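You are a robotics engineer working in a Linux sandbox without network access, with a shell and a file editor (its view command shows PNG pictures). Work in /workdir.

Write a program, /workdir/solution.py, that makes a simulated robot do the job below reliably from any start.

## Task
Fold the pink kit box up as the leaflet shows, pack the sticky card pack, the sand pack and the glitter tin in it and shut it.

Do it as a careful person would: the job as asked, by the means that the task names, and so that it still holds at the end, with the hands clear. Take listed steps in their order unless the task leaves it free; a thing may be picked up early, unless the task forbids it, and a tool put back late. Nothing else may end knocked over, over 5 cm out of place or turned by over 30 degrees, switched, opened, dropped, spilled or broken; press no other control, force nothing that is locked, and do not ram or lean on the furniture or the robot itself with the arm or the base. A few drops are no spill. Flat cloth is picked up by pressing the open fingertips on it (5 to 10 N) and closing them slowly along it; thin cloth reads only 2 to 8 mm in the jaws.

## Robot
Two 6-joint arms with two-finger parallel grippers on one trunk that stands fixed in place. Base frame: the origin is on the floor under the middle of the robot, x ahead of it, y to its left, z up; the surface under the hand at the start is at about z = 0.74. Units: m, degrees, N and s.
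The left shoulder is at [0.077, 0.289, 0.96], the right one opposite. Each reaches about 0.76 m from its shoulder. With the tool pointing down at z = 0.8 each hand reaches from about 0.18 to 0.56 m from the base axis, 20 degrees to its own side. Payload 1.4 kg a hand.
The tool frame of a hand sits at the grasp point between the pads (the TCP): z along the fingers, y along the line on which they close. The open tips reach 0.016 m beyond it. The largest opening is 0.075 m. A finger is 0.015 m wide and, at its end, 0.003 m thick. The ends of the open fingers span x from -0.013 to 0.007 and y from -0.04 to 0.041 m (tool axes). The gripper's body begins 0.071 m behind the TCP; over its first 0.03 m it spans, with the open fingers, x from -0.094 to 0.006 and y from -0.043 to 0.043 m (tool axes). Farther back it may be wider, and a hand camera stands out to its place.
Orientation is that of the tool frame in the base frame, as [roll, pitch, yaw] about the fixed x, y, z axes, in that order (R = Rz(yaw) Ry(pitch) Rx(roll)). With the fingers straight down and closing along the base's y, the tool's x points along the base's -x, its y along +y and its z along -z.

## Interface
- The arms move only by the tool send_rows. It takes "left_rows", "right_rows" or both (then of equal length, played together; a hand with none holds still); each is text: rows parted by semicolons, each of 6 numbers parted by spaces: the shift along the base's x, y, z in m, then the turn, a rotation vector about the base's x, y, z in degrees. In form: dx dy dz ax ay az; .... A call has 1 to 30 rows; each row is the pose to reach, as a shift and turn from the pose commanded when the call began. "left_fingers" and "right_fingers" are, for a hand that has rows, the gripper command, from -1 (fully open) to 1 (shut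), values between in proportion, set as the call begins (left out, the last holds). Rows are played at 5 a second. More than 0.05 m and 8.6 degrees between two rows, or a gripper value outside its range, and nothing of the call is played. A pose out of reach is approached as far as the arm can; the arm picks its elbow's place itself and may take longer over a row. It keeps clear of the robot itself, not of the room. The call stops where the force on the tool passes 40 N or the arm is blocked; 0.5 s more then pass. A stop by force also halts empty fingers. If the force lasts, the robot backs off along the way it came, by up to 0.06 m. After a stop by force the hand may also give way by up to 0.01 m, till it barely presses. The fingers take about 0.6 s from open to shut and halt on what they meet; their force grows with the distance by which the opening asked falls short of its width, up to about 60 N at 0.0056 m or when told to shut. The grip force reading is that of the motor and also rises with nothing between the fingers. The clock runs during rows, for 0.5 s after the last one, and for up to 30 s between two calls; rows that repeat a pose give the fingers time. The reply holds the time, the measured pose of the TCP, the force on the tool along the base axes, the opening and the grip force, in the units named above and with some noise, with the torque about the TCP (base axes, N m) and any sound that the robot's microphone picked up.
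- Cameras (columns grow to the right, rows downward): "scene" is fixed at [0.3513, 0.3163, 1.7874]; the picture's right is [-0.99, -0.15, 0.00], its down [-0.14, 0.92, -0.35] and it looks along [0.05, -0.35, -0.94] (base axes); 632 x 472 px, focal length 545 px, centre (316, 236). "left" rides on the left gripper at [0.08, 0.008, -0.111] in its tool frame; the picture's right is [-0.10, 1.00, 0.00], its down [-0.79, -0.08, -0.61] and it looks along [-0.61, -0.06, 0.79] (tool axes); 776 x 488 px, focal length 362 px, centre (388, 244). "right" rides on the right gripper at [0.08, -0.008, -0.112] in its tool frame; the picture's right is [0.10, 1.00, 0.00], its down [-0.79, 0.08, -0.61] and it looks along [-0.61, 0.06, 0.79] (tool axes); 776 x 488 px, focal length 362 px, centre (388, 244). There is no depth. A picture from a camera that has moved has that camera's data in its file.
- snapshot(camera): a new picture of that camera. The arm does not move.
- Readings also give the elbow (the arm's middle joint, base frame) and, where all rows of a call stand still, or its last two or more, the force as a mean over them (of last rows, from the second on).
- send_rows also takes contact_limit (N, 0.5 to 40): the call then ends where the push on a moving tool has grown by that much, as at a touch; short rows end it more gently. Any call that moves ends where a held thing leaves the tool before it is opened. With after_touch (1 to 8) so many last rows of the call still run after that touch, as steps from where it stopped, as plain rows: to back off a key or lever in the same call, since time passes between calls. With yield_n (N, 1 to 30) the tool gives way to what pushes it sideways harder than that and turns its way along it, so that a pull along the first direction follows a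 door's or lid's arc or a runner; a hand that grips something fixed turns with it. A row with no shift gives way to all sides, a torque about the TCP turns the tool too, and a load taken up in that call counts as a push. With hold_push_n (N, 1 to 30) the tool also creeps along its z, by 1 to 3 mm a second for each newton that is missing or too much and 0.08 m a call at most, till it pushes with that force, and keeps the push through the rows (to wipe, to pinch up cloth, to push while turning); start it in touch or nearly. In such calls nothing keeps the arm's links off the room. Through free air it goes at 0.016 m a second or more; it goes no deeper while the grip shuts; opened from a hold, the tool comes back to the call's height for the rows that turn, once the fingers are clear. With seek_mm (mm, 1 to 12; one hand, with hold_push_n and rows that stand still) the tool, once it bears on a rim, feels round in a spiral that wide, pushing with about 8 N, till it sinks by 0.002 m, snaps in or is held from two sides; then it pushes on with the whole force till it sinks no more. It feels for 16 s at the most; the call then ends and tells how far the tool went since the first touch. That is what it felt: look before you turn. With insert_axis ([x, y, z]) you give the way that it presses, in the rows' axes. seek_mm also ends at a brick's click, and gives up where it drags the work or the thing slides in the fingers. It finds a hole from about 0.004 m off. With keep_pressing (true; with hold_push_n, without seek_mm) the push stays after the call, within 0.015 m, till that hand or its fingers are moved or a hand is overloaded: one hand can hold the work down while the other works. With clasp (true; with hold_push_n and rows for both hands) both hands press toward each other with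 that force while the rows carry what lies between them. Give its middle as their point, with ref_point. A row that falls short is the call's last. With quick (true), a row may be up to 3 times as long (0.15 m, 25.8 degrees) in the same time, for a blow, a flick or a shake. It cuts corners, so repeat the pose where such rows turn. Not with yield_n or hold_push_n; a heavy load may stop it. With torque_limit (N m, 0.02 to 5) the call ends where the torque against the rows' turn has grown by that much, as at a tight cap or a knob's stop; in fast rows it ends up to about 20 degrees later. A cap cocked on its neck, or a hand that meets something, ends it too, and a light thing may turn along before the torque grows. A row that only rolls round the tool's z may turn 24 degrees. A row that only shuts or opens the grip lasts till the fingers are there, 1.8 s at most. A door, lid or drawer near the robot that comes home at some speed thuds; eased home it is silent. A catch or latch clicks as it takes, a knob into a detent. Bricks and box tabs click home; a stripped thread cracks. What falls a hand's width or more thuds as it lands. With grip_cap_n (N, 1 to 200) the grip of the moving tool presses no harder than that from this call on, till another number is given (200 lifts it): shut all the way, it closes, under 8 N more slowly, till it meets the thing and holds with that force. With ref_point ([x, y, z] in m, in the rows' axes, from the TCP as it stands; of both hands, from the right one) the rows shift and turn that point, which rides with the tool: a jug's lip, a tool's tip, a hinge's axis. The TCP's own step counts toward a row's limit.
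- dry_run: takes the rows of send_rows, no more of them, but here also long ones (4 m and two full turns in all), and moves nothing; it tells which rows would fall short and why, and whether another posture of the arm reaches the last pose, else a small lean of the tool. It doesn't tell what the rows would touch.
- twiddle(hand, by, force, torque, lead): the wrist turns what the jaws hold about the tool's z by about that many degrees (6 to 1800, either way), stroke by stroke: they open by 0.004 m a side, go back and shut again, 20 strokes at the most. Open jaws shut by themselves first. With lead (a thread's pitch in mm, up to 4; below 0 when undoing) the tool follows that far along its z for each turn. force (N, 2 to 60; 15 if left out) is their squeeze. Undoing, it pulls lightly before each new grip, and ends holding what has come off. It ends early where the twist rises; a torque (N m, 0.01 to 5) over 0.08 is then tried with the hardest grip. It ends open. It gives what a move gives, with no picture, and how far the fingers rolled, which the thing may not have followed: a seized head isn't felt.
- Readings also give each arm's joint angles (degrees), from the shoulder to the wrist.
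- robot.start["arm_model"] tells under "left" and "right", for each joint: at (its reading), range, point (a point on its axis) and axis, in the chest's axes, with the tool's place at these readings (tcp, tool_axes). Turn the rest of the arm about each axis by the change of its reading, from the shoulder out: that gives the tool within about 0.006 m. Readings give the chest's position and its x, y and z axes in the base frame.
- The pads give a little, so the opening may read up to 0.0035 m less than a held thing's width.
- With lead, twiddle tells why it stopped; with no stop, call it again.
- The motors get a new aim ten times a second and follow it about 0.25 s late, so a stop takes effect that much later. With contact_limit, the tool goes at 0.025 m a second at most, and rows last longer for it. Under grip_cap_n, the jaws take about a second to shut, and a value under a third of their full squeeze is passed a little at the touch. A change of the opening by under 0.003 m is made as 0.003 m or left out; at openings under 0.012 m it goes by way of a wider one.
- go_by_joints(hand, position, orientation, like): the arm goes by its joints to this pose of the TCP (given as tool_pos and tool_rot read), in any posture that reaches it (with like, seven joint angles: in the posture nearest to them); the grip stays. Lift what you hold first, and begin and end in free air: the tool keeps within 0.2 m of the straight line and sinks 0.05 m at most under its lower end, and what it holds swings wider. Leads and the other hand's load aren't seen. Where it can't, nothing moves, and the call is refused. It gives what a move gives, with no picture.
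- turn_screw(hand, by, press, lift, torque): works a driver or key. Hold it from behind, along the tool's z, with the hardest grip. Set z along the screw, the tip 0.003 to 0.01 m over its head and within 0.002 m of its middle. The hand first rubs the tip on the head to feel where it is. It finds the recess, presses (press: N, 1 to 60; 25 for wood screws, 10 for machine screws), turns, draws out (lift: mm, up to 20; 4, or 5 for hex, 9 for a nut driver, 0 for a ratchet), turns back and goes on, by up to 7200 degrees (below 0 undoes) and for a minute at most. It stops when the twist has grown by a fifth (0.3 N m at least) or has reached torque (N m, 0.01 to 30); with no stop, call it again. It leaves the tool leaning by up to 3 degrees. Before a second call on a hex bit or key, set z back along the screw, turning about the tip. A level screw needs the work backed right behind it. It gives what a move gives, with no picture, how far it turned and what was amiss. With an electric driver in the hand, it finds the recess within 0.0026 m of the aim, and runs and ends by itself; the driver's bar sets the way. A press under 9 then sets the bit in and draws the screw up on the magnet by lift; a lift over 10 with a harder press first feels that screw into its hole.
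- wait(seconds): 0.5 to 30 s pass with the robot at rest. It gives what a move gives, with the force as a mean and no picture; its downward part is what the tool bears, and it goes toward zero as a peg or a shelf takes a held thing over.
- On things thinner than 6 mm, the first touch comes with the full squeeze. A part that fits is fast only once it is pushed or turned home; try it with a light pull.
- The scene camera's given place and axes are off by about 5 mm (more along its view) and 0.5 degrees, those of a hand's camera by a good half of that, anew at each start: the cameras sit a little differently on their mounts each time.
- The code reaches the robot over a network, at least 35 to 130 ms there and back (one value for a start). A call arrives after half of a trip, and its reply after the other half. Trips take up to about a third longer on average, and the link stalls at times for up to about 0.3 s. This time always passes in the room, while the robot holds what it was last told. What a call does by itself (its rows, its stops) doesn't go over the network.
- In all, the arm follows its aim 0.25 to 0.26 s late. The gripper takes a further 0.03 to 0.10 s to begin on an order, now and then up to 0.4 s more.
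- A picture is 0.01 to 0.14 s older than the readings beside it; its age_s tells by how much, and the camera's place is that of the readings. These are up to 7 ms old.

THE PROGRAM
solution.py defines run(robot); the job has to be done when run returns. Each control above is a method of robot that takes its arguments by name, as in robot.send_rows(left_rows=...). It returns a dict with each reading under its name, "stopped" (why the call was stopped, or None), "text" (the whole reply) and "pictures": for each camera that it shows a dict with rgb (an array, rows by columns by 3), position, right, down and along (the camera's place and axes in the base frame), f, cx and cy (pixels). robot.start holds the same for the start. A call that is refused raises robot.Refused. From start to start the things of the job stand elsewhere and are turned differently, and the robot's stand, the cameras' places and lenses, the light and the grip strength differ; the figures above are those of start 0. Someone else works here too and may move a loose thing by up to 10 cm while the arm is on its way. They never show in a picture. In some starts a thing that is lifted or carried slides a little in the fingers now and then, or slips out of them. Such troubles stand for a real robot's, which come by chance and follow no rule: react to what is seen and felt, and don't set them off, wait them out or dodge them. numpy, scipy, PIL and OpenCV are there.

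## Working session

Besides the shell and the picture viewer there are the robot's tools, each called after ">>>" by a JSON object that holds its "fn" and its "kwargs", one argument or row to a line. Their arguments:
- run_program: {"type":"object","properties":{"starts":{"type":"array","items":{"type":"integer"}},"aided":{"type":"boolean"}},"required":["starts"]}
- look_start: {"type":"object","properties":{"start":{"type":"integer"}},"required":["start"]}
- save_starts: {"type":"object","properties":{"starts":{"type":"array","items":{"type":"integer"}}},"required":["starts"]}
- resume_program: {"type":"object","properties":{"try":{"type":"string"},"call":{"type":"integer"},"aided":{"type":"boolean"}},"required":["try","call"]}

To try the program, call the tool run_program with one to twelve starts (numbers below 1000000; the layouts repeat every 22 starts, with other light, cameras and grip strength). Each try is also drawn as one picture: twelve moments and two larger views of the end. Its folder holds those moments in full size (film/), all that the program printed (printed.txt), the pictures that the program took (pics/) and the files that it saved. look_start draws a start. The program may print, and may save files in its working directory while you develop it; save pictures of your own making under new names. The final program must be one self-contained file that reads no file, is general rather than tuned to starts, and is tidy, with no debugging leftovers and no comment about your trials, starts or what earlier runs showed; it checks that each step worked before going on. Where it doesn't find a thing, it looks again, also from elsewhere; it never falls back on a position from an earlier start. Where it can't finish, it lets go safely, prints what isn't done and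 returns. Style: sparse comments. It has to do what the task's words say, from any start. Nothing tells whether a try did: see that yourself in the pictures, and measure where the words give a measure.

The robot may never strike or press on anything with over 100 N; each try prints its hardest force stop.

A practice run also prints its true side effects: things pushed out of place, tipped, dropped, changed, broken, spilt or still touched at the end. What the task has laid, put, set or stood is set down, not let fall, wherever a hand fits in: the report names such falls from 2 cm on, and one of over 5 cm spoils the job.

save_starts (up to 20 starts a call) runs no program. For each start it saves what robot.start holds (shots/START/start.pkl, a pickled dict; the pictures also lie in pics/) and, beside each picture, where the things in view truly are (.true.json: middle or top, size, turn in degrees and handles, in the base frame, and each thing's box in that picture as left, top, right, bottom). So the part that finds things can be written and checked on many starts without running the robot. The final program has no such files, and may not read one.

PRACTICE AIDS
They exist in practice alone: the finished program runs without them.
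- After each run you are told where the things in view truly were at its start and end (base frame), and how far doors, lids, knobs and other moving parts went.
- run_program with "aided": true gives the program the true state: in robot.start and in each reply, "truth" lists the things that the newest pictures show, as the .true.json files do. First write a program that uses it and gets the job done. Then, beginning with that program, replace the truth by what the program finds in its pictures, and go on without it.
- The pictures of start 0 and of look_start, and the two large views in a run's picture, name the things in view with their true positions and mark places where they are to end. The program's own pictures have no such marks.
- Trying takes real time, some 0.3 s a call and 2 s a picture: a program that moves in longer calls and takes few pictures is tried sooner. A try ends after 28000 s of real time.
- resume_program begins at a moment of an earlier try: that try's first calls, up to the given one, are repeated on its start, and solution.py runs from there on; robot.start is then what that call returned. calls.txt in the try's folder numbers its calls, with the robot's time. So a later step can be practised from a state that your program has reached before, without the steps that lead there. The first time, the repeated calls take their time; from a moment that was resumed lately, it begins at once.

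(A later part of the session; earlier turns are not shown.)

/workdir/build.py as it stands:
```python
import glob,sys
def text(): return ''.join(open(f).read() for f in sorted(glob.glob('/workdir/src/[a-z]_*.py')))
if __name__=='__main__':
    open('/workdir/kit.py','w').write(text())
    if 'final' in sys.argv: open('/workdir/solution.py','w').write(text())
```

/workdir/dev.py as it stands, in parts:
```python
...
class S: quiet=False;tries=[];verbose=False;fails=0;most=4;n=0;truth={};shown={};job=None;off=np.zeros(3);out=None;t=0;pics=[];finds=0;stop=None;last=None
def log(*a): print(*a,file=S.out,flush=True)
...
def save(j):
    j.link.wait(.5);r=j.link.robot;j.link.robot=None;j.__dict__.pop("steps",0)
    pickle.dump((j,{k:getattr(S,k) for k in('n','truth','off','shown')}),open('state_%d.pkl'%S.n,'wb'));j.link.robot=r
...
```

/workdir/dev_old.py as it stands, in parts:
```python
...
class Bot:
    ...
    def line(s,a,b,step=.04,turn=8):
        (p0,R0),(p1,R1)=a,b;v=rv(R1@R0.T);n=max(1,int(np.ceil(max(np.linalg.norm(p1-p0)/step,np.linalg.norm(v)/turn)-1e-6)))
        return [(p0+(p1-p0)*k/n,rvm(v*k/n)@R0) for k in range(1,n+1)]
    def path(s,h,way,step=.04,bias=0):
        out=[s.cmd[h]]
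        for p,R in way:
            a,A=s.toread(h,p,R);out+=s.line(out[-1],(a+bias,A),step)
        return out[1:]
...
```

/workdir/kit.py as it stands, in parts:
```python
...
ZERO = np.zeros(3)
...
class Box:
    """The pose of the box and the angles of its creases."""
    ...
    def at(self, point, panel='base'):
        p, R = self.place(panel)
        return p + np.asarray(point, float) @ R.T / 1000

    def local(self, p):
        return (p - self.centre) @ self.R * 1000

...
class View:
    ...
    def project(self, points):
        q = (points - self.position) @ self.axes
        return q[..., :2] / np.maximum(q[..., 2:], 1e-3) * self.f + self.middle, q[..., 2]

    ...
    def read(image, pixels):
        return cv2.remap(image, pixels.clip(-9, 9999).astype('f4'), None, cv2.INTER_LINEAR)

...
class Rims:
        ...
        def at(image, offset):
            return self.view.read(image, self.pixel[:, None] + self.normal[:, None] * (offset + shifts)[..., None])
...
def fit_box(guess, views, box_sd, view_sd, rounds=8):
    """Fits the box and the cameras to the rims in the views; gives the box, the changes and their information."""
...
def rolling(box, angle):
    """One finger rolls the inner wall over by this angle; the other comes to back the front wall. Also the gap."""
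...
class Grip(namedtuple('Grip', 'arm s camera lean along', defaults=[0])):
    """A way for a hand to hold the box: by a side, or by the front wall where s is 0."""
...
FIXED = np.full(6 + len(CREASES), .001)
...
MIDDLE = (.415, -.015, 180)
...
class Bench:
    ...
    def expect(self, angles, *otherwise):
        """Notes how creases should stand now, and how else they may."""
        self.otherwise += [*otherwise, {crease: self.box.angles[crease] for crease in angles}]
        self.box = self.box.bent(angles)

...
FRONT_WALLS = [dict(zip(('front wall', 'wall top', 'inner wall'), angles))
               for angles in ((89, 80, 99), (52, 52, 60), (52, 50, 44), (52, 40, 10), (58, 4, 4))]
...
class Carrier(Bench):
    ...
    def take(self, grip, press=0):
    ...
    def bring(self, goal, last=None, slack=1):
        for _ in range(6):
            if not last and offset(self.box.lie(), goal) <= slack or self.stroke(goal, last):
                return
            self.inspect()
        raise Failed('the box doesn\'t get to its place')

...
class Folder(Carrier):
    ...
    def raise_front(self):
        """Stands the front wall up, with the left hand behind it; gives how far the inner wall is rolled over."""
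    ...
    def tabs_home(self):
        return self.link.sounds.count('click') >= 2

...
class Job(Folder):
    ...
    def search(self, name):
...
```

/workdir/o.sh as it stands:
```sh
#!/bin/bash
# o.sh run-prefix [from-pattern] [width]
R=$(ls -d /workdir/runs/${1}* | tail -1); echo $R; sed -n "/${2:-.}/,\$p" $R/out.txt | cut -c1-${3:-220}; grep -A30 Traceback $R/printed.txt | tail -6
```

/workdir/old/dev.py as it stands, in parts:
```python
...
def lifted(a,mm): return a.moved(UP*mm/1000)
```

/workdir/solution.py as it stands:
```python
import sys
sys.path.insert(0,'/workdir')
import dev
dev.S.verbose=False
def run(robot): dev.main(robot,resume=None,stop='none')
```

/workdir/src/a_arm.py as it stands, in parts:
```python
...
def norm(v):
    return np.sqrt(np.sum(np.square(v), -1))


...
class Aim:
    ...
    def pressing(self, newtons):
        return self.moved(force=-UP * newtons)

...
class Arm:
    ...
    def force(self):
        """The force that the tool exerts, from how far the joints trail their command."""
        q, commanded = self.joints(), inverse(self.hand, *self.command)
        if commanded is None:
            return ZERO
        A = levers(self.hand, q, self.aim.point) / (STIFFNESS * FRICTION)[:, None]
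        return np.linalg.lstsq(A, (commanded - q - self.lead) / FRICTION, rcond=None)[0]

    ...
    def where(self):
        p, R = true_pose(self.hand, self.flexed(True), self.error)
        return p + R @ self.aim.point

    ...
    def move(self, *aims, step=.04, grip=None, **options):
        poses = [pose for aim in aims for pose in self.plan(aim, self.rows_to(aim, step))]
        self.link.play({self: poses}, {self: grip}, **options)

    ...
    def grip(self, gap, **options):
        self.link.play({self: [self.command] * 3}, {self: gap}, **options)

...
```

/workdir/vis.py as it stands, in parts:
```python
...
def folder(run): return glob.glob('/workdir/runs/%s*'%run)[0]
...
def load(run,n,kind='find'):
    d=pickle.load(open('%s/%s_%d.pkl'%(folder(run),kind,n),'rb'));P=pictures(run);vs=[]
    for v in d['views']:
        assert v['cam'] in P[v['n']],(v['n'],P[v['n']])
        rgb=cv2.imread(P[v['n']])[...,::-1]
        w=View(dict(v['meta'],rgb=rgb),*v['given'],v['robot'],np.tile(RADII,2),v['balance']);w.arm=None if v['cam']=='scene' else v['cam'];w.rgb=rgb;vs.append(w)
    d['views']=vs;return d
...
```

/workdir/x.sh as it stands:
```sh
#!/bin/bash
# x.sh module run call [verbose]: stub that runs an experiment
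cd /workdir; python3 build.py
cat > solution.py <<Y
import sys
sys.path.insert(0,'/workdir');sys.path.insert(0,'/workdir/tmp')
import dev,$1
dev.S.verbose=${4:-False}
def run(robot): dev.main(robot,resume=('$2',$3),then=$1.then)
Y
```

```bash
cd /workdir && sed -n '/=== #358/,$p' runs/083_start43/out.txt | cut -c1-200 | tail -32; cat tmp/x2.py; python3 - <<'E'
import pickle,sys
sys.path.insert(0,'/workdir')
import dev
j,d=pickle.load(open('runs/083_start43/state_415.pkl','rb'))
for n,t in d['truth'].items(): print(n,{k:v for k,v in t.items() if k not in('name','box')})
E
```

```text
#369 look lr 0.96 moved[0 -1] -0.0 err[2 2] -1  
#370 lift_under:1692>raise_front R e[-4 -2 -1] F[2 2 4] g2.0 BOX=[425 -15 764 -180 12] rs=76
#371 lift_under:1693>raise_front L e[0 1 2] F[0 0 -1] g0.0 BOX=[422 -17 763 -180 12]
#375 lift_under:1696>raise_front R e[2 0 -1] F[1 1 -4] g2.0 BOX=[424 -19 742 -180 0] rs=88 fw=7 wt=4 iw=3
#376 raise_front:1711>fold_front L e[4 2 2] F[-2 3 0] g0.0 rfe=89 fw=82 wt=7 iw=6 lfe=88
#378 look lr 0.95 moved[1 6] -0.5 err[1 3] -1 rfe-7  
#379 roll_in:1726>fold_front L e[2 5 3] F[0 2 2] g16.0 fw=89
#380 roll_in:1726>fold_front L e[3 4 2] F[-1 4 -1] g30.9 wt=11 iw=8 lfe=91
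#381 roll_in:1726>fold_front L e[4 4 4] F[-1 3 -4] g46.1 wt=20 iw=13
#382 roll_in:1726>fold_front L e[3 4 1] F[-1 1 -5] g58.5 wt=35
#383 roll_in:1726>fold_front L e[3 3 0] F[-1 -1 -5] g58.5 wt=50 lfe=94
#384 roll_in:1726>fold_front L e[2 2 -2] F[0 0 -7] g55.8 wt=66
#385 roll_in:1726>fold_front L e[2 -2 -6] F[0 -1 -5] g49.0 wt=86 ls=89
#386 roll_in:1726>fold_front L e[3 0 -2] F[-1 1 -6] g41.1 rfe=92 wt=89
#387 roll_in:1726>fold_front L e[4 0 -1] F[-1 2 -5] g34.5 wt=93 iw=27
#388 roll_in:1726>fold_front L e[4 -1 -1] F[-1 2 -6] g27.0 iw=45
#389 roll_in:1726>fold_front L e[4 -1 -1] F[-1 3 0] g21.4 rfe=90 wt=95 iw=60 lfe=90 STOP row 2 (left hand): the held thing left the tool
#391 roll_in:1726>fold_front L e[4 2 1] F[-1 5 0] g18.2 wt=90 iw=70
#392 seat_tabs:1739>roll_in L e[1 3 3] F[0 0 5] g17.3 wt=88 iw=74
#393 grip:383>seat_tabs L e[0 3 3] F[0 0 4] g16.3 wt=84 iw=80
#394 seat_tabs:1739>roll_in L e[0 0 6] F[0 1 3] g8.7 wt=71 iw=109
#414 look slr 0.98 moved[-5 -2] -0.3 err[-2 2] 0 wt+6 iw-9  
=== #415 press_tabs  t=615 real=668 [424 -23 179]
#417 look l 0.91 moved[3 -1] -0.4 err[1 1] -0 wt+6 iw-9  
#423 press_tabs:1768 L e[2 -2 0] F[0 1 -18] g0.0 iw=107
#431 look slr 0.97 moved[-1 1] 0.3 err[0 2] 0 wt+5 iw-8  
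=== #432 press_tabs  t=639 real=691 [422 -23 179]
#434 look l 0.86 moved[0 -2] -0.4 err[0 0] -0 wt+5 iw-8  
#443 press_tabs:1768 L e[4 -2 -2] F[-1 0 -26] g0.0 iw=105
#448 look slr 0.97 moved[0 2] 0.4 err[0 2] 0 wt+4 iw-7  
LEFT ['press its tabs home', 'raise the back wall', 'fold the wings', 'fold the flap', 'pack the items', 'shut the lid', 'press the lid home']
END t=660 real=712 calls=448 rs=88 rbe=91 rfe=90 bw=-0 rlw=1 fw=90 wt=70 l=0 iw=106 ls=88 lbe=92 llw=1 lfe=90 lf=-0
import dev
from dev import *
def st(j,tag):
    arm=j.left;t=S.truth;w=j.box.local(arm.where())
    log('  ',tag,'tip',w[1:],'aim',j.box.local(arm.aim.p)[1:],'F',(j.box.R.T@arm.force())[1:],'gap %.1f grip %.0f'%(arm.gap(),j.link.last['left_gripper_force']),*['%s=%.1f'%(short(n),t[n]['now']) for n in('front wall','wall top','inner wall')],'sum %.1f'%(t['wall top']['now']+t['inner wall']['now']),*['%s=%.0f'%(short(n),t[n]['now']) for n in('left front ear','right front ear','left side')],j.link.sounds)
def then(self):
    S.quiet=True
    self.bring(MIDDLE)
    self.take(Grip(self.right, 1, 1, 30, 30), 8)
    start=self.raise_front();arm=self.left
    self.expect(*FRONT_WALLS)
    for angle in range(start, 151, 15):
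        aim, gap = rolling(self.box, angle)
        arm.move(aim, grip=gap, step=.006);st(self,angle)
    save(self);log('saved',S.n)
    for angle in (160,170):
        aim, gap = rolling(self.box, angle)
        arm.move(aim, grip=gap, step=.006);st(self,angle)
    closed=rolling(self.box,180)[0]
    arm.move(closed.moved(),closed.moved(),closed.moved(),grip=0,grip_cap_n=15);arm.grip(0);st(self,'shut 15')
    for push in (8,14,20,25,30):
        arm.move(*[closed.pressing(push)]*2);st(self,'push %d'%push)
    arm.move(closed.moved());st(self,'eased')
    arm.grip(25,grip_cap_n=200);st(self,'open')
pink kit box {'centre': [0.426, -0.018, 0.742], 'size': [0.153, 0.138, 0.003], 'yaw': 179.0, 'tilt': 0, 'foot_top_z': [0.74, 0.743]}
sticky card pack {'centre': [0.346, -0.449, 0.748], 'size': [0.076, 0.052, 0.016], 'yaw': -47.0, 'tilt': 0, 'foot_top_z': [0.74, 0.756]}
inside {'top': [0.426, -0.02, 0.743], 'size': [0.126, 0.101], 'yaw': 179.0}
sand pack {'centre': [0.409, 0.385, 0.749], 'size': [0.088, 0.04, 0.018], 'yaw': 9.0, 'tilt': 0, 'foot_top_z': [0.74, 0.758]}
glitter tin {'centre': [0.297, 0.393, 0.749], 'size': [0.037, 0.037, 0.019], 'yaw': 59.0, 'tilt': 0, 'foot_top_z': [0.74, 0.759]}
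right side {'centre': [0.349, -0.018, 0.764], 'moves': 'turns', 'axis': [0.01, 1.0, 0.0], 'pivot': [0.349, -0.018, 0.742], 'now': 88.3, 'shut_open': [90.0, 0.0]}
right back ear {'centre': [0.373, -0.083, 0.765], 'handles': [[0.393, -0.083, 0.761]], 'moves': 'turns', 'axis': [-0.03, 0.0, 1.0], 'pivot': [0.348, -0.083, 0.765], 'now': 91.1, 'shut_open': [90.0, 0.0]}
right front ear {'centre': [0.378, 0.048, 0.765], 'handles': [[0.4, 0.048, 0.761]], 'moves': 'turns', 'axis': [0.03, 0.0, -1.0], 'pivot': [0.349, 0.048, 0.765], 'now': 89.6, 'shut_open': [90.0, 0.0]}
back wall {'centre': [0.425, -0.11, 0.742], 'moves': 'turns', 'axis': [-1.0, 0.01, 0.0], 'pivot': [0.425, -0.088, 0.742], 'now': 0.0, 'shut_open': [90.0, 0.0]}
right lid wing {'centre': [0.335, -0.199, 0.742], 'handles': [[0.323, -0.209, 0.742]], 'moves': 'turns', 'axis': [0.01, 1.0, 0.0], 'pivot': [0.352, -0.196, 0.742], 'now': 0.6, 'shut_open': [90.0, 0.0]}
front wall {'centre': [0.426, 0.051, 0.764], 'moves': 'turns', 'axis': [1.0, -0.01, 0.0], 'pivot': [0.426, 0.051, 0.741], 'now': 89.7, 'shut_open': [90.0, 0.0]}
wall top {'centre': [0.426, 0.048, 0.788], 'moves': 'turns', 'axis': [1.0, -0.01, 0.0], 'pivot': [0.426, 0.051, 0.787], 'now': 69.9, 'shut_open': [90.0, 0.0]}
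lid {'centre': [0.424, -0.197, 0.742], 'moves': 'turns', 'axis': [-1.0, 0.01, 0.0], 'pivot': [0.425, -0.133, 0.742], 'now': -0.0, 'shut_open': [90.0, 0.0]}
inner wall {'centre': [0.426, 0.044, 0.767], 'handles': [[0.426, 0.043, 0.753]], 'moves': 'turns', 'axis': [1.0, -0.01, 0.0], 'pivot': [0.426, 0.045, 0.789], 'now': 108.0, 'shut_open': [90.0, 0.0]}
left side {'centre': [0.503, -0.019, 0.764], 'moves': 'turns', 'axis': [-0.01, -1.0, 0.0], 'pivot': [0.502, -0.019, 0.742], 'now': 88.3, 'shut_open': [90.0, 0.0]}
left back ear {'centre': [0.477, -0.084, 0.765], 'handles': [[0.458, -0.083, 0.756]], 'moves': 'turns', 'axis': [-0.03, 0.0, -1.0], 'pivot': [0.502, -0.085, 0.765], 'now': 91.8, 'shut_open': [90.0, 0.0]}
left lid wing {'centre': [0.513, -0.2, 0.742], 'handles': [[0.525, -0.211, 0.742]], 'moves': 'turns', 'axis': [-0.01, -1.0, 0.0], 'pivot': [0.496, -0.197, 0.742], 'now': 1.3, 'shut_open': [90.0, 0.0]}
left front ear {'centre': [0.475, 0.047, 0.765], 'handles': [[0.453, 0.047, 0.756]], 'moves': 'turns', 'axis': [0.03, 0.0, 1.0], 'pivot': [0.504, 0.047, 0.765], 'now': 89.6, 'shut_open': [90.0, 0.0]}
lid flap {'centre': [0.423, -0.279, 0.742], 'handles': [[0.423, -0.29, 0.741]], 'moves': 'turns', 'axis': [-1.0, 0.01, 0.0], 'pivot': [0.423, -0.261, 0.742], 'now': -0.0, 'shut_open': [90.0, 0.0]}
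```

```bash
cd /workdir && cat vis.py | head -40; sed -n 1,60p src/c_eye.py; ls runs/083_start43 | head -30; ls runs/083_start43/pics | head
```

```text
import sys,pickle,glob,os,re
sys.path.insert(0,'/workdir')
from kit import *
np.set_printoptions(precision=1,suppress=True,linewidth=250)
def short(n): return ''.join(w[0] for w in n.split())
def folder(run): return glob.glob('/workdir/runs/%s*'%run)[0]
def pictures(run):
    R=folder(run);ns=[int(l.split()[0]) for l in open(R+'/calls.txt') if l.strip().endswith('snapshot')]
    fs=sorted([f for f in glob.glob(R+'/pics/*.png') if not os.path.basename(f).startswith('000')],key=lambda f:int(os.path.basename(f).split('_')[0]))
    return dict(zip(ns[::-1],fs[::-1]))
def load(run,n,kind='find'):
    d=pickle.load(open('%s/%s_%d.pkl'%(folder(run),kind,n),'rb'));P=pictures(run);vs=[]
    for v in d['views']:
        assert v['cam'] in P[v['n']],(v['n'],P[v['n']])
        rgb=cv2.imread(P[v['n']])[...,::-1]
        w=View(dict(v['meta'],rgb=rgb),*v['given'],v['robot'],np.tile(RADII,2),v['balance']);w.arm=None if v['cam']=='scene' else v['cam'];w.rgb=rgb;vs.append(w)
    d['views']=vs;return d
def true_angles(d): return {n:t['now'] for n,t in d['truth'].items() if n in CREASES}
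def draw(box,views,out='/workdir/tmp/a.png',scale=1.0,crop=True):
    ims=[]
    for v in views:
        k=2;im=cv2.resize(v.rgb[...,::-1],None,fx=k,fy=k,interpolation=cv2.INTER_CUBIC);im=np.clip(im*1.4,0,255).astype('u1');im[cv2.resize(v.free,None,fx=k,fy=k)<.5]//=2
        r=Rims(box,v)
        for p,m in zip(r.pixel,r.matched()): cv2.circle(im,tuple(int(x) for x in (p+.5)*k),2,(0,255,0) if m else (255,0,0),-1)
        if crop and len(r.pixel):
            a=np.maximum(r.pixel.min(0)*k-50,0).astype(int);b=(r.pixel.max(0)*k+50).astype(int);im=im[a[1]:b[1],a[0]:b[0]]
        ims.append(cv2.resize(im,None,fx=480*scale/im.shape[0],fy=480*scale/im.shape[0],interpolation=cv2.INTER_AREA))
    h=min(i.shape[0] for i in ims);cv2.imwrite(out,np.hstack([i[:h] for i in ims]))
def errs(box,d,tol=4):
    t=d['truth'].get('pink kit box');T=true_angles(d)
    if box is None: return 'NONE'
    return '%.2f %s %.1f '%(share(box,d['views']),(box.R.T@(box.centre-t['centre']-d['off'])*1000)[:2],wrap(box.yaw()-t['yaw']))+' '.join('%s=%.0f(%.0f)'%(short(n),box.angles[n],a) for n,a in T.items() if abs(box.angles[n]-a)>tol)
def refind(d,otherwise=None):
    for v in d['views']: v.position,v.axes=v.given
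    return Sight.find(d['guess'],d['views'],d.get('otherwise',[]) if otherwise is None else otherwise,d.get('fast',set()),d['moved'])
if __name__=='__main__':
    d=load(sys.argv[1],int(sys.argv[2]));b=refind(d);print(errs(b,d));draw(b or d['guess'],d['views'],scale=float(sys.argv[3]) if len(sys.argv)>3 else 1)


PINK = .112
# The items: length, width, height, the height of their coloured side, and their print as colour patches.
SAND, CARDS, TIN = 'sand pack', 'sticky card pack', 'glitter tin'
ITEMS = {
    SAND: ((88, 40, 18), 18, (-.17, .3), [(0, 0, 88, 40, (0, .03))] + [
        (x, -7, 11.5, 20, tint) for x, tint in zip(np.linspace(-34, 34, 6), (
            (.36, -.06), (.05, -.3), (-.3, -.1), (-.12, .27), (.14, .08), (.2, -.2)))]),
    CARDS: ((76, 52, 16), 16, (0, -.22), [(0, 0, 76, 52, (0, -.22))]),
    TIN: ((37, 37, 19), 5, (-.33, -.17), [(0, 0, 37, 37, (-.33, -.17))])}


class View:
    """A picture with its camera's pose, balanced on the table's colour, and with the robot masked out."""

    def __init__(self, picture, position, axes, robot, radii, balance=None):
        self.f, self.middle = picture['f'], np.array([picture['cx'], picture['cy']]) - .5
        self.position, self.axes = self.given = position, axes
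        rgb = cv2.GaussianBlur(np.asarray(picture['rgb'], 'f4'), (0, 0), .6) + 6
        self.light = rgb.sum(-1)
        self.free = np.ones(self.light.shape, 'f4')
        for at, depth, r in zip(*self.project(robot), radii):
            if depth > r and norm(at) < 5000:
                stretch = np.hypot(1, min(norm(at - self.middle) / self.f, 1.3))
                cv2.circle(self.free, tuple(int(v) for v in at), int(self.f * (r + .002) * stretch / depth + 3), 0, -1)
        self.balance = self.table_colour(rgb) if balance is None else balance
        rgb = rgb / self.balance.astype('f4')
        rgb /= rgb.sum(-1, keepdims=True) + .12
        self.pink = rgb @ np.array([1, -1.6, .6], 'f4') / PINK
        self.tint = rgb @ np.array([[1, -.5], [-1, -.5], [0, 1]], 'f4')

    def table_colour(self, rgb):
        spots = self.project(np.array(list(product(np.linspace(.27, .68, 60), np.linspace(-.4, .4, 90), [TABLE]))))[0]
        colours = self.read(rgb, spots[None])[0][self.read(self.free, spots[None])[0] > .99]
        if len(colours) < 50:
            return np.array([170., 160, 145])
        pink = colours @ [1, -1.6, .6] / colours.sum(1)
        return np.median(colours[pink <= np.percentile(pink, 10) + .04], 0)

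    def project(self, points):
        q = (points - self.position) @ self.axes
        return q[..., :2] / np.maximum(q[..., 2:], 1e-3) * self.f + self.middle, q[..., 2]

    def rays(self, pixels):
        return np.c_[(pixels - self.middle) / self.f, np.ones(len(pixels))] @ self.axes.T

    @staticmethod
    def read(image, pixels):
        return cv2.remap(image, pixels.clip(-9, 9999).astype('f4'), None, cv2.INTER_LINEAR)

    def from_above(self, image, centre, half, pitch, z):
        """The image as it lies on a level plane, with rows along y and columns along x."""
        x, y = np.meshgrid(*[centre[k] + np.arange(-int(half[k] / pitch), int(half[k] / pitch) + 1) * pitch for k in (0, 1)])
        pixels = self.project(np.dstack([x, y, np.full(x.shape, z)]))[0]
        free = self.read(self.free, pixels)
        return self.read(image, pixels) * (free if image.ndim == 2 else free[..., None]), np.dstack([x, y])

    def shadow(self, points, z):
        """Where points are seen on a level plane."""
calls.txt
film
film.png
find_124.pkl
find_156.pkl
find_159.pkl
find_170.pkl
find_173.pkl
find_181.pkl
find_204.pkl
find_207.pkl
find_230.pkl
find_233.pkl
find_245.pkl
find_265.pkl
find_268.pkl
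find_277.pkl
find_288.pkl
find_291.pkl
find_300.pkl
find_311.pkl
find_314.pkl
find_323.pkl
find_334.pkl
find_337.pkl
find_346.pkl
find_357.pkl
find_360.pkl
find_369.pkl
find_378.pkl
000_left.json
000_left.png
000_right.json
000_right.png
000_scene.json
000_scene.png
004_left.json
004_left.png
005_right.json
005_right.png
```

```bash
cd /workdir && cat > tmp/slot.py <<'E'
import sys
sys.path.insert(0,'/workdir')
from vis import *
ims=[]
for f in sorted(glob.glob(folder('083_start43')+'/learn_*.pkl'),key=lambda f:int(re.search(r'_(\d+).pkl',f)[1]))[1:]:
    n=int(re.search(r'_(\d+).pkl',f)[1]);d=load('083_start43',n,'learn');v=d['views'][0];b=d['guess']
    fit_box(b,[v],FIXED,[np.repeat([5,1.],3)],10)
    dist=norm(v.position-b.at((0,-62,0)))
    x,y=np.meshgrid(np.arange(-80,80,.2),np.arange(-76,-50,.2))
    P=b.at(np.dstack([x,y,np.full(x.shape,1.2)]))
    px=v.project(P)[0]
    if v.read(v.free,px).mean()<.9: continue
    im=v.read(v.rgb,px)[...,::-1].copy()
    im=np.clip((im-im.mean())*2.5+140,0,255).astype('u1')
    for yy in (-69,-62): cv2.line(im,(0,int((yy+76)/.2)),(40,int((yy+76)/.2)),(0,0,0),1)
    prof=v.read(v.rgb.astype('f4'),px).sum(-1)[:,(abs(abs(x[0])-41)<12)].mean(1)
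    ims.append((dist,im));print(n,'%.2f'%dist,' '.join('%d'%p for p in prof[30:100:3]))
cv2.imwrite('tmp/a.png',np.vstack([i for _,i in sorted(ims,key=lambda t:t[0])[:4]]))
print(np.arange(-76,-50,.2)[30:100:3])
E
python3 tmp/slot.py
```

```text
18 0.31 381 383 388 393 397 402 409 408 376 319 297 310 321 323 325 338 371 414 440 446 445 443 442 440
26 0.29 402 408 413 419 428 430 403 329 229 169 183 233 275 310 359 413 447 461 462 459 456 454 453 452
34 0.31 398 402 407 412 418 424 421 389 327 279 282 309 327 335 348 377 414 442 455 458 457 456 455 454
63 0.38 379 379 382 389 394 401 414 422 395 297 186 143 192 276 328 352 380 417 437 440 439 439 438 438
[-70.  -69.4 -68.8 -68.2 -67.6 -67.  -66.4 -65.8 -65.2 -64.6 -64.  -63.4 -62.8 -62.2 -61.6 -61.  -60.4 -59.8 -59.2 -58.6 -58.  -57.4 -56.8 -56.2]
```

View /workdir/tmp/a.png

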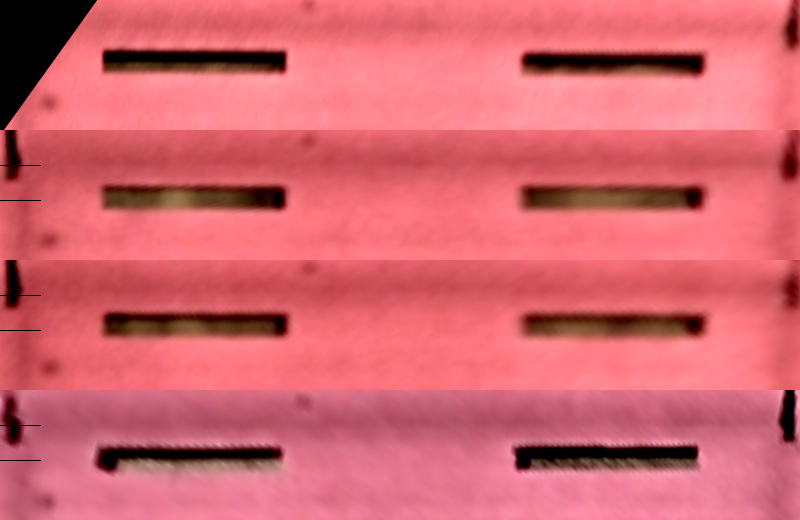

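```bash
cd /workdir && cat > tmp/x5.py <<'E'
import dev
from dev import *
def st(j,tag):
    arm=j.left;t=S.truth;w=j.box.local(arm.where());fw,wt,iw=[t[n]['now'] for n in('front wall','wall top','inner wall')]
    tab=Box(ZERO,np.eye(3),{'front wall':fw,'wall top':wt,'inner wall':iw}).at((0,-166.4,0),'inner wall')*1000
    log('  ',tag,'tip',w[1:],'F',(j.box.R.T@arm.force())[1:],'g%.1f N%.0f'%(arm.gap(),j.link.last['left_gripper_force']),'%.1f %.1f %.1f'%(fw,wt,iw),'tab',tab[1:],*['%.1f'%t[n]['now'] for n in('left front ear','right front ear','left side','right side')],'Rf%.0f'%norm(j.link.last['right_contact_force']),j.link.sounds)
def prefix(self):
    S.quiet=True
    self.bring(MIDDLE)
    self.take(Grip(self.right, 1, 1, 30, 30), 8)
    start=self.raise_front();arm=self.left
    self.expect(*FRONT_WALLS)
    for angle in range(start, 166, 15):
        aim, gap = rolling(self.box, angle)
        arm.move(aim, grip=gap, step=.006)
        if angle>130: st(self,angle)
    save(self);log('saved',S.n)
def seat(self):
    S.quiet=True
    arm, closed = self.left, rolling(self.box, 180)[0]
    closed = closed.lifted(min(0, arm.where()[2] - closed.p[2]) * 1000)
    for pull, cap in ((4, 30), (10, 50), (16, 50)):
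        arm.move(closed.pressing(-pull), grip=0, grip_cap_n=cap);st(self,'shut %d'%cap)
        arm.grip(0);st(self,'')
        if arm.gap() < 10:
            break
    closed = closed.lifted((arm.where()[2] - closed.p[2]) * 1000)
    arm.move(closed, closed.pressing(22));st(self,'push')
    for cap in (24, 18, 15, 12, 9):
        if not self.tabs_home():
            arm.grip(0, grip_cap_n=cap);st(self,'cap %d'%cap)
    arm.move(closed.lifted((arm.where()[2] - closed.p[2]) * 1000), grip=0, grip_cap_n=4);st(self,'cap 4')
    arm.grip(0);st(self,'')
def then(self):
    prefix(self);seat(self)
E
./x.sh x5 083_start43 358
```

```text
(no output)
```

>>> {"fn": "resume_program", "kwargs": {
  "try": "083_start43",
  "call": 358,
  "aided": true
}}

```text
start 43: the program ran to its end; ended at 596 s after 44 calls; force stops 0; side effects: kit box front is still touched; kit box inner is still touched; kit box right side is still touched; picture: runs/084_start43/film.png
truly, at the start (base frame, m): pink kit box middle [0.31, -0.125, 0.741], turned -78.0 degrees; sticky card pack middle [0.353, -0.371, 0.748], turned -47.0 degrees; pink kit box inside top [0.312, -0.124, 0.743], turned -78.0 degrees; sand pack middle [0.407, 0.087, 0.749], turned 9.0 degrees; glitter tin middle [0.265, 0.144, 0.749], turned 59.0 degrees; pink kit box right side middle [0.33, -0.222, 0.741], turned to -0.0 degrees (shut 90.0, open 0.0); pink kit box left side middle [0.29, -0.028, 0.741], turned to 0.0 degrees (shut 90.0, open 0.0); pink kit box right back ear middle [0.419, -0.203, 0.741], turned to 0.0 degrees (shut 90.0, open 0.0); pink kit box left front ear middle [0.198, -0.047, 0.741], turned to -0.0 degrees (shut 90.0, open 0.0); pink kit box left back ear middle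 [0.38, -0.01, 0.741], turned to 0.0 degrees (shut 90.0, open 0.0); pink kit box right front ear middle [0.238, -0.241, 0.741], turned to -0.0 degrees (shut 90.0, open 0.0); pink kit box back wall middle [0.4, -0.106, 0.741], turned to -0.0 degrees (shut 90.0, open 0.0); pink kit box right lid wing middle [0.505, -0.176, 0.741], turned to 0.0 degrees (shut 90.0, open 0.0); pink kit box front wall middle [0.22, -0.143, 0.741], turned to -0.0 degrees (shut 90.0, open 0.0); pink kit box wall top middle [0.195, -0.148, 0.741], turned to -0.0 degrees (shut 90.0, open 0.0); pink kit box left lid wing middle [0.47, -0.001, 0.741], turned to 0.0 degrees (shut 90.0, open 0.0)
truly, at the end (base frame, m): pink kit box middle [0.423, -0.019, 0.741], turned 179.0 degrees; sticky card pack middle [0.346, -0.449, 0.748], turned -47.0 degrees; pink kit box inside top [0.423, -0.021, 0.743], turned 179.0 degrees; sand pack middle [0.409, 0.385, 0.749], turned 9.0 degrees; pink kit box inner wall middle [0.424, 0.043, 0.765], turned to 99.9 degrees (shut 90.0, open 0.0); pink kit box front wall middle [0.424, 0.05, 0.764], turned to 89.6 degrees (shut 90.0, open 0.0); pink kit box wall top middle [0.424, 0.047, 0.787], turned to 80.5 degrees (shut 90.0, open 0.0); pink kit box right back ear middle [0.37, -0.084, 0.765], turned to 91.1 degrees (shut 90.0, open 0.0); pink kit box right side middle [0.346, -0.018, 0.764], turned to 88.6 degrees (shut 90.0, open 0.0); pink kit box left front ear middle [0.472, 0.046, 0.765], turned to 89.6 degrees (shut 90.0, open 0.0); pink kit box back wall middle [0.421, -0.111, 0.742], turned to 0.0 degrees (shut 90.0, open 0.0); pink kit box left side middle [0.5, -0.02, 0.764], turned to 88.7 degrees (shut 90.0, open 0.0); pink kit box left back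 ear middle [0.473, -0.085, 0.764], turned to 91.8 degrees (shut 90.0, open 0.0); pink kit box right lid wing middle [0.331, -0.199, 0.742], turned to 0.6 degrees (shut 90.0, open 0.0); pink kit box lid middle [0.42, -0.198, 0.742], turned to -0.0 degrees (shut 90.0, open 0.0); pink kit box left lid wing middle [0.509, -0.202, 0.742], turned to 1.3 degrees (shut 90.0, open 0.0)
truly, parts that move: pink kit box right side turns from 90 (shut) to 0 (open) degrees: -0 at the start, -0 to 149.5 on the way, 88.6 at the end; pink kit box left side turns from 90 (shut) to 0 (open) degrees: 0 at the start, 0 to 149.9 on the way, 88.7 at the end; pink kit box right back ear turns from 90 (shut) to 0 (open) degrees: 0 at the start, -31.9 to 161 on the way, 91.1 at the end; pink kit box left front ear turns from 90 (shut) to 0 (open) degrees: -0 at the start, -32.9 to 150 on the way, 89.6 at the end; pink kit box left back ear turns from 90 (shut) to 0 (open) degrees: 0 at the start, -33.5 to 162.8 on the way, 91.8 at the end; pink kit box right front ear turns from 90 (shut) to 0 (open) degrees: -0 at the start, -31.3 to 140.8 on the way, 89.6 at the end; pink kit box back wall turns from 90 (shut) to 0 (open) degrees: -0 at the start, -0.6 to 10 on the way, 0 at the end; pink kit box right lid wing turns from 90 (shut) to 0 (open) degrees: 0 at the start, 0 to 0.6 on the way, 0.6 at the end
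```

```bash
cd /workdir && ./o.sh 084
```

```text
/workdir/runs/084_start43
#360 look r 0.98 moved[2 1] -0.2 err[0 3] -1  
#369 look lr 0.96 moved[2 -1] -0.1 err[1 2] -0  
#378 look lr 0.93 moved[0 4] -0.5 err[1 3] -1 rfe-8  
   135 tip [-43.3  26.6] F [ 2.  -3.9] g27.0 N3 90.4 96.2 43.5 tab [-32.6   9.4] 92.1 89.9 90.2 89.7 Rf7 
#389  STOP row 2 (left hand): the held thing left the tool
   150 tip [-47.5  21.4] F [ 2.7 -4.9] g21.3 N4 88.4 93.0 61.8 tab [-42.8   4.3] 89.5 89.6 89.4 89.3 Rf11 
#391  STOP row 1 (left hand): the held thing left the tool
   165 tip [-51.1  20.9] F [ 3.9 -4.3] g15.6 N51 90.5 78.9 85.9 tab [-50.2   2.4] 90.5 90.0 88.7 88.8 Rf12 
saved 393
   shut 30 tip [-58.1  20.9] F [-0.9  5.8] g12.6 N28 90.3 71.5 100.0 tab [-55.6   2.2] 89.8 89.8 88.4 88.8 Rf11 
    tip [-60.4  21.2] F [-0.1  5.3] g8.8 N27 90.0 70.0 110.1 tab [-62.5   2. ] 89.6 89.6 88.3 89.0 Rf10 
   push tip [-60.7  19.7] F [ -1. -13.] g8.8 N27 90.0 70.2 109.8 tab [-62.4   2. ] 89.6 89.6 88.3 88.7 Rf10 
   cap 24 tip [-60.7  19.7] F [ -1.  -13.2] g8.8 N27 89.9 70.3 109.8 tab [-62.5   2. ] 89.6 89.6 88.3 88.6 Rf10 
   cap 18 tip [-61.6  19.3] F [ -0.5 -13. ] g9.0 N19 89.8 73.1 107.1 tab [-62.5   1.7] 89.6 89.6 88.4 88.6 Rf10 
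   cap 15 tip [-61.6  19.1] F [ -0.5 -12.9] g9.0 N20 89.8 73.8 106.4 tab [-62.4   1.6] 89.6 89.6 88.5 88.6 Rf10 
#400 grip:383 HEARD click, click
   cap 12 tip [-61.7  18.6] F [ -0.4 -12.4] g9.2 N14 89.6 80.2 100.2 tab [-62.4   0.8] 89.6 89.6 88.7 88.6 Rf10 click, click
   cap 4 tip [-62.1  14.3] F [-0.4  9.2] g9.4 N4 89.6 80.5 99.9 tab [-62.4   0.8] 89.6 89.6 88.7 88.6 Rf12 click, click
    tip [-62.2  14.3] F [-0.3  9.4] g9.4 N4 89.6 80.5 99.9 tab [-62.4   0.8] 89.6 89.6 88.7 88.6 Rf11 click, click
LEFT None
END t=596 real=83 calls=402 rs=89 rbe=91 rfe=90 bw=0 rlw=1 fw=90 wt=80 l=-0 iw=100 ls=89 lbe=92 llw=1 lfe=90 lf=-0
```

```bash
cd /workdir && sed -n '/=== #371/,$p' runs/083_start28/out.txt | cut -c1-190 | head -60; grep -n "" runs/083_start28/calls.txt | sed -n '404,409p' | cut -c1-200
```

```text
=== #371 fold_front  t=552 real=587 [424 -14 -179]
#373 look r 0.99 moved[3 0] -0.2 err[1 1] -1  
#378 grip:383>pinch R e[-2 -1 1] F[-1 -1 -4] g2.0 BOX=[425 -15 742 -180 0]
#379 take:1548>fold_front R e[-3 -1 1] F[1 -1 -10] g2.0 rs=88
#382 look lr 0.97 moved[0 0] -0.4 err[3 0] 0  
#383 lift_under:1692>raise_front R e[-3 -2 0] F[1 1 2] g2.0 BOX=[424 -15 764 -180 12] rs=76 bw=-1
#384 lift_under:1693>raise_front L e[3 1 1] F[-1 0 0] g0.0 BOX=[421 -17 763 -180 12]
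#388 lift_under:1696>raise_front R e[3 1 -1] F[0 2 -3] g2.0 BOX=[421 -18 742 -180 0] wt=3 iw=3 fw=6 rs=88
#389 raise_front:1711>fold_front L e[2 2 0] F[-1 3 -1] g0.0 wt=7 iw=6 lfe=88 fw=82 ls=84 rfe=89
#391 look lr 0.90 moved[3 6] -0.6 err[2 2] -0 iw+5 lfe-7 rfe-8  
#392 roll_in:1726>fold_front L e[1 6 2] F[0 1 2] g16.0 fw=90
#393 roll_in:1726>fold_front L e[3 4 1] F[0 3 -2] g30.9 wt=12 iw=9 lfe=91
#394 roll_in:1726>fold_front L e[3 5 4] F[0 3 -5] g46.1 wt=20 iw=13
#395 roll_in:1726>fold_front L e[3 4 1] F[0 2 -6] g58.5 wt=34
#396 roll_in:1726>fold_front L e[2 3 0] F[0 0 -7] g58.4 wt=50 lfe=94
#397 roll_in:1726>fold_front L e[0 2 -3] F[1 0 -7] g55.6 wt=67 lfe=96
#398 roll_in:1726>fold_front L e[1 -2 -6] F[0 -1 -5] g49.0 wt=87 lfe=93 fw=87 ls=89
#399 roll_in:1726>fold_front L e[2 -1 -3] F[0 2 -7] g41.5 iw=24 lfe=90 fw=89 rfe=92 STOP row 2 (left hand): the held thing left the tool
#401 roll_in:1726>fold_front L e[3 0 -3] F[-1 0 -2] g34.8 wt=92 iw=31
#402 roll_in:1726>fold_front L e[2 -1 -4] F[-1 0 -3] g29.1 iw=47
#403 roll_in:1726>fold_front L e[3 -1 -3] F[-1 3 -3] g21.1 iw=64 rfe=90 STOP row 2 (left hand): the held thing left the tool
#405 roll_in:1726>fold_front L e[1 -1 -1] F[-1 4 -2] g17.2 wt=73 iw=94 STOP row 1 (left hand): the held thing left the tool
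#406 roll_in:1726>fold_front L e[1 0 -1] F[-1 4 -4] g15.7 R e[2 1 0] F[0 0 -7] g2.0 wt=75
#407 seat_tabs:1739>roll_in L e[0 1 1] F[0 -1 0] g8.7 wt=70 iw=110 STOP row 2 (right hand): the force on the tool passed its limit at 40 N (the readings
!!! FAILED stopped in row 2 (right hand): the force on the tool passed its limit at 40 N (the readings are from after the stop); the commanded pose is now the measured one fold_front:1719>ro
#409 grip:383>let_go L e[0 0 0] F[0 0 0] g30.8 iw=87
#410 let_go:1317 L e[-2 2 -2] F[1 -1 1] g30.7 wt=53 iw=60 lfe=84 fw=52 ls=86 rfe=86
#412 grip:383>let_go R e[2 1 -1] F[0 1 3] g24.1 rfe=84 rs=85
#420 look slr 0.92 moved[-5 -1] -0.6 err[-1 1] -0 wt+5 iw+71  
=== #421 fold_front  t=610 real=671 [423 -19 179]
#423 look r 0.96 moved[2 -1] -0.3 err[1 0] -0 iw+71 wt+4  
#429 take:1548>fold_front R e[0 -1 -1] F[1 2 -4] g2.1 rfe=86 rs=88
#432 look lr 0.83 moved[2 0] -0.3 err[1 0] 0 wt+4 iw+71 rfe-5  
#433 raise_front:1704>fold_front L e[2 1 3] F[-1 4 0] g61.9 lfe=91 fw=88 rfe=89
#434 roll_in:1726>fold_front L e[-1 0 -4] F[1 -1 -4] g41.1 BOX=[423 -22 741 177 0] iw=71 lfe=89 fw=81
#435 roll_in:1726>fold_front L e[0 1 -3] F[0 0 -4] g35.7 wt=55 iw=78 fw=83 ls=88
#436 roll_in:1726>fold_front L e[-1 3 -5] F[0 -1 -1] g28.9 wt=66 fw=86
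#437 roll_in:1726>fold_front L e[0 5 -4] F[0 0 2] g22.9 wt=70 iw=86
#438 roll_in:1726>fold_front L e[0 5 -3] F[-1 2 5] g15.3 wt=75 iw=95 fw=89
#439 seat_tabs:1739>roll_in L e[-1 3 2] F[0 0 0] g8.7 wt=69 iw=111
#450 grip:383>release L e[0 4 1] F[0 -1 1] g29.6 iw=91
#451 release:1304>roll_in L e[-4 0 -2] F[1 0 6] g29.6 wt=52 iw=65 lfe=85 fw=52 rfe=86
#453 grip:383>release R e[1 0 0] F[-1 -3 -6] g26.1 ls=86
#459 look slr 0.93 moved[-3 3] -0.1 err[-2 1] 0 wt-11 iw+26 rfe-4  
=== #460 fold_front  t=659 real=746 [423 -20 178]
halted
END t=659 real=746 calls=460 wt=52 iw=65 lfe=84 fw=52 ls=86 rfe=84 rs=86 lbe=91 bw=0 rbe=92 l=-0 llw=1 lf=0 rlw=1
404:404 588.6 s send_rows
405:405 590.1 s send_rows
406:406 591.4 s send_rows
407:407 592.5 s send_rows
408:408 593.3 s send_rows
409:409 595.5 s send_rows
```

```bash
cd /workdir && cat > tmp/x6.py <<'E'
from x5 import *
def seat(self):
    S.quiet=True
    arm, closed = self.left, rolling(self.box, 180)[0]
    closed = closed.lifted(min(0, arm.where()[2] - closed.p[2]) * 1000)
    for pull, cap in ((4, 30), (10, 50), (16, 50)):
        with suppress(Failed):
            arm.move(closed.pressing(-pull), grip=0, grip_cap_n=cap);st(self,'shut %d'%cap)
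            arm.grip(0);st(self,'')
        if arm.gap() < 10:
            break
    for cap in (30, 24, 20, 17, 14, 12):
        if not self.tabs_home():
            here=closed.lifted((arm.where()[2] - closed.p[2]) * 1000)
            arm.move(here.pressing(24), grip=0, grip_cap_n=cap);st(self,'push %d'%cap)
            arm.grip(0);st(self,'')
    arm.move(closed.lifted((arm.where()[2] - closed.p[2]) * 1000), grip=0, grip_cap_n=4);st(self,'cap 4')
    arm.grip(0);st(self,'')
def then(self):
    prefix(self);seat(self)
E
./x.sh x6 083_start28 371
```

```text
(no output)
```

>>> {"fn": "resume_program", "kwargs": {
  "try": "083_start28",
  "call": 371,
  "aided": true
}}

```text
start 28: the program ran to its end; ended at 606 s after 48 calls; force stops 0; side effects: kit box front is still touched; kit box inner is still touched; kit box right side is still touched; picture: runs/085_start28/film.png
truly, at the start (base frame, m): pink kit box middle [0.474, -0.116, 0.741], turned -41.0 degrees; sticky card pack middle [0.48, -0.355, 0.748], turned 121.0 degrees; pink kit box inside top [0.475, -0.115, 0.743], turned -41.0 degrees; sand pack middle [0.592, 0.297, 0.749], turned -63.0 degrees; glitter tin middle [0.394, 0.239, 0.749], turned 86.0 degrees; pink kit box wall top middle [0.397, -0.205, 0.741], turned to -0.0 degrees (shut 90.0, open 0.0); pink kit box inner wall middle [0.381, -0.224, 0.741], turned to 0.0 degrees (shut 90.0, open 0.0); pink kit box left front ear middle [0.338, -0.123, 0.741], turned to -0.0 degrees (shut 90.0, open 0.0); pink kit box front wall middle [0.414, -0.185, 0.741], turned to -0.0 degrees (shut 90.0, open 0.0); pink kit box left side middle [0.399, -0.051, 0.741], turned to -0.0 degrees (shut 90.0, open 0.0); pink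 kit box right front ear middle [0.488, -0.252, 0.741], turned to -0.0 degrees (shut 90.0, open 0.0); pink kit box right side middle [0.549, -0.181, 0.741], turned to -0.0 degrees (shut 90.0, open 0.0); pink kit box left back ear middle [0.459, 0.018, 0.741], turned to 0.0 degrees (shut 90.0, open 0.0); pink kit box back wall middle [0.534, -0.046, 0.741], turned to -0.0 degrees (shut 90.0, open 0.0); pink kit box right back ear middle [0.609, -0.111, 0.741], turned to 0.0 degrees (shut 90.0, open 0.0); pink kit box lid middle [0.591, 0.019, 0.741], turned to 0.0 degrees (shut 90.0, open 0.0)
truly, at the end (base frame, m): pink kit box middle [0.424, -0.017, 0.743], turned 179.0 degrees; sticky card pack middle [0.451, -0.462, 0.748], turned 121.0 degrees; pink kit box inside top [0.424, -0.019, 0.744], turned 179.0 degrees; sand pack middle [0.41, 0.379, 0.749], turned -62.0 degrees; glitter tin middle [0.301, 0.391, 0.749], turned 84.0 degrees; pink kit box inner wall middle [0.425, 0.046, 0.767], turned to 99.6 degrees (shut 90.0, open 0.0); pink kit box front wall middle [0.425, 0.052, 0.766], turned to 89.6 degrees (shut 90.0, open 0.0); pink kit box wall top middle [0.424, 0.049, 0.788], turned to 80.9 degrees (shut 90.0, open 0.0); pink kit box right side middle [0.347, -0.016, 0.764], turned to 89.0 degrees (shut 90.0, open 0.0); pink kit box right back ear middle [0.371, -0.081, 0.765], turned to 92.0 degrees (shut 90.0, open 0.0); pink kit box left front ear middle [0.473, 0.048, 0.767], turned to 89.6 degrees (shut 90.0, open 0.0); pink kit box back wall middle [0.423, -0.109, 0.743], turned to 0.2 degrees (shut 90.0, open 0.0); pink kit box left side middle [0.501, -0.018, 0.767], turned to 88.8 degrees (shut 90.0, open 0.0); pink kit box left back ear middle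 [0.474, -0.083, 0.767], turned to 91.2 degrees (shut 90.0, open 0.0); pink kit box lid middle [0.422, -0.195, 0.743], turned to -0.0 degrees (shut 90.0, open 0.0); pink kit box left lid wing middle [0.511, -0.199, 0.745], turned to 1.3 degrees (shut 90.0, open 0.0)
truly, parts that move: pink kit box wall top turns from 90 (shut) to 0 (open) degrees: -0 at the start, -0 to 95.9 on the way, 80.9 at the end; pink kit box inner wall turns from 90 (shut) to 0 (open) degrees: 0 at the start, 0 to 106.3 on the way, 99.6 at the end; pink kit box left front ear turns from 90 (shut) to 0 (open) degrees: -0 at the start, -33.1 to 147.2 on the way, 89.6 at the end; pink kit box front wall turns from 90 (shut) to 0 (open) degrees: -0 at the start, -0.5 to 90.6 on the way, 89.6 at the end; pink kit box left side turns from 90 (shut) to 0 (open) degrees: -0 at the start, -0 to 149.9 on the way, 88.8 at the end; pink kit box right front ear turns from 90 (shut) to 0 (open) degrees: -0 at the start, -29.5 to 143.1 on the way, 89.6 at the end; pink kit box right side turns from 90 (shut) to 0 (open) degrees: -0 at the start, -0 to 149 on the way, 89 at the end; pink kit box left back ear turns from 90 (shut) to 0 (open) degrees: 0 at the start, -33.7 to 161.2 on the way, 91.2 at the end
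```

```bash
cd /workdir && ./o.sh 085
```

```text
/workdir/runs/085_start28
#373 look r 1.00 moved[2 -1] -0.4 err[0 0] -1  
#382 look lr 0.97 moved[0 0] -0.2 err[3 1] 0  
#391 look lr 0.92 moved[3 6] -1.0 err[2 2] 0 lfe-4 rfe-8  
   135 tip [-42.2  24.3] F [ 1.1 -4.1] g29.3 N2 88.3 94.0 46.3 tab [-33.3  10.6] 89.9 90.1 89.6 89.4 Rf11 
#402  STOP row 2 (left hand): the held thing left the tool
   150 tip [-47.6  19. ] F [ 2.2 -1.8] g21.1 N3 88.6 95.9 61.2 tab [-44.4   3.1] 89.6 89.8 89.9 89.8 Rf14 
   165 tip [-50.9  18.7] F [ 3.8 -2.3] g17.9 N23 90.3 84.4 77.6 tab [-48.    2.4] 89.9 89.8 89.0 89.0 Rf15 
saved 405
   shut 30 tip [-56.8  19.6] F [-0.9  0.4] g16.1 N26 89.9 79.5 86.0 tab [-50.8   2.4] 89.6 89.6 88.8 89.0 Rf16 
    tip [-59.1  19.4] F [0.5 0.2] g14.3 N26 90.1 74.4 94.3 tab [-53.4   2.3] 89.7 89.7 88.7 89.1 Rf15 
   shut 50 tip [-60.7  20.8] F [0.4 6.1] g8.6 N42 89.8 73.9 106.3 tab [-62.4   1.6] 89.6 89.6 88.5 88.7 Rf12 
    tip [-60.8  21.5] F [0.4 4.3] g8.6 N42 89.9 73.9 106.3 tab [-62.4   1.6] 89.6 89.6 88.5 88.7 Rf14 
   push 30 tip [-62.9  18.3] F [  0.3 -20.8] g8.8 N29 90.0 74.3 106.0 tab [-62.5   1.5] 89.6 89.6 88.5 88.4 Rf11 
    tip [-63.2  18.3] F [  0.5 -20.8] g8.8 N29 89.9 74.4 105.9 tab [-62.5   1.5] 89.6 89.6 88.5 88.4 Rf13 
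   push 24 tip [-63.8  16.4] F [  0.6 -25.9] g8.8 N23 89.9 74.9 105.4 tab [-62.5   1.4] 89.6 89.6 88.5 88.4 Rf12 
    tip [-63.8  16.3] F [  0.4 -26.2] g8.8 N23 90.0 75.8 104.5 tab [-62.5   1.3] 89.6 89.6 88.6 88.4 Rf13 
   push 20 tip [-64.5  15.6] F [  0.9 -26.4] g8.8 N23 90.0 76.4 103.9 tab [-62.4   1.2] 89.6 89.6 88.6 88.4 Rf13 
    tip [-64.4  15.6] F [  0.8 -26.2] g9.0 N24 90.0 77.7 102.7 tab [-62.5   1.1] 89.6 89.6 88.6 88.5 Rf13 
#416  HEARD click, click
   push 17 tip [-64.1  14.4] F [  0.3 -20.4] g9.1 N18 90.0 80.4 100.1 tab [-62.5   0.8] 89.6 89.6 88.8 88.6 Rf13 click, click
    tip [-64.1  14.4] F [  0.3 -20.4] g9.1 N18 90.0 80.4 100.1 tab [-62.5   0.8] 89.6 89.6 88.8 88.6 Rf13 click, click
   cap 4 tip [-62.4  10.1] F [-0.   4.2] g9.4 N8 89.6 80.9 99.6 tab [-62.5   0.8] 89.6 89.6 88.8 89.0 Rf12 click, click
    tip [-62.2  10.3] F [-0.   3.4] g9.4 N7 89.6 80.9 99.6 tab [-62.5   0.8] 89.6 89.6 88.8 89.0 Rf12 click, click
LEFT None
END t=606 real=88 calls=419 wt=81 iw=100 lfe=90 fw=90 ls=89 rfe=90 rs=89 lbe=91 bw=0 rbe=92 l=0 llw=1 lf=0 rlw=0
```

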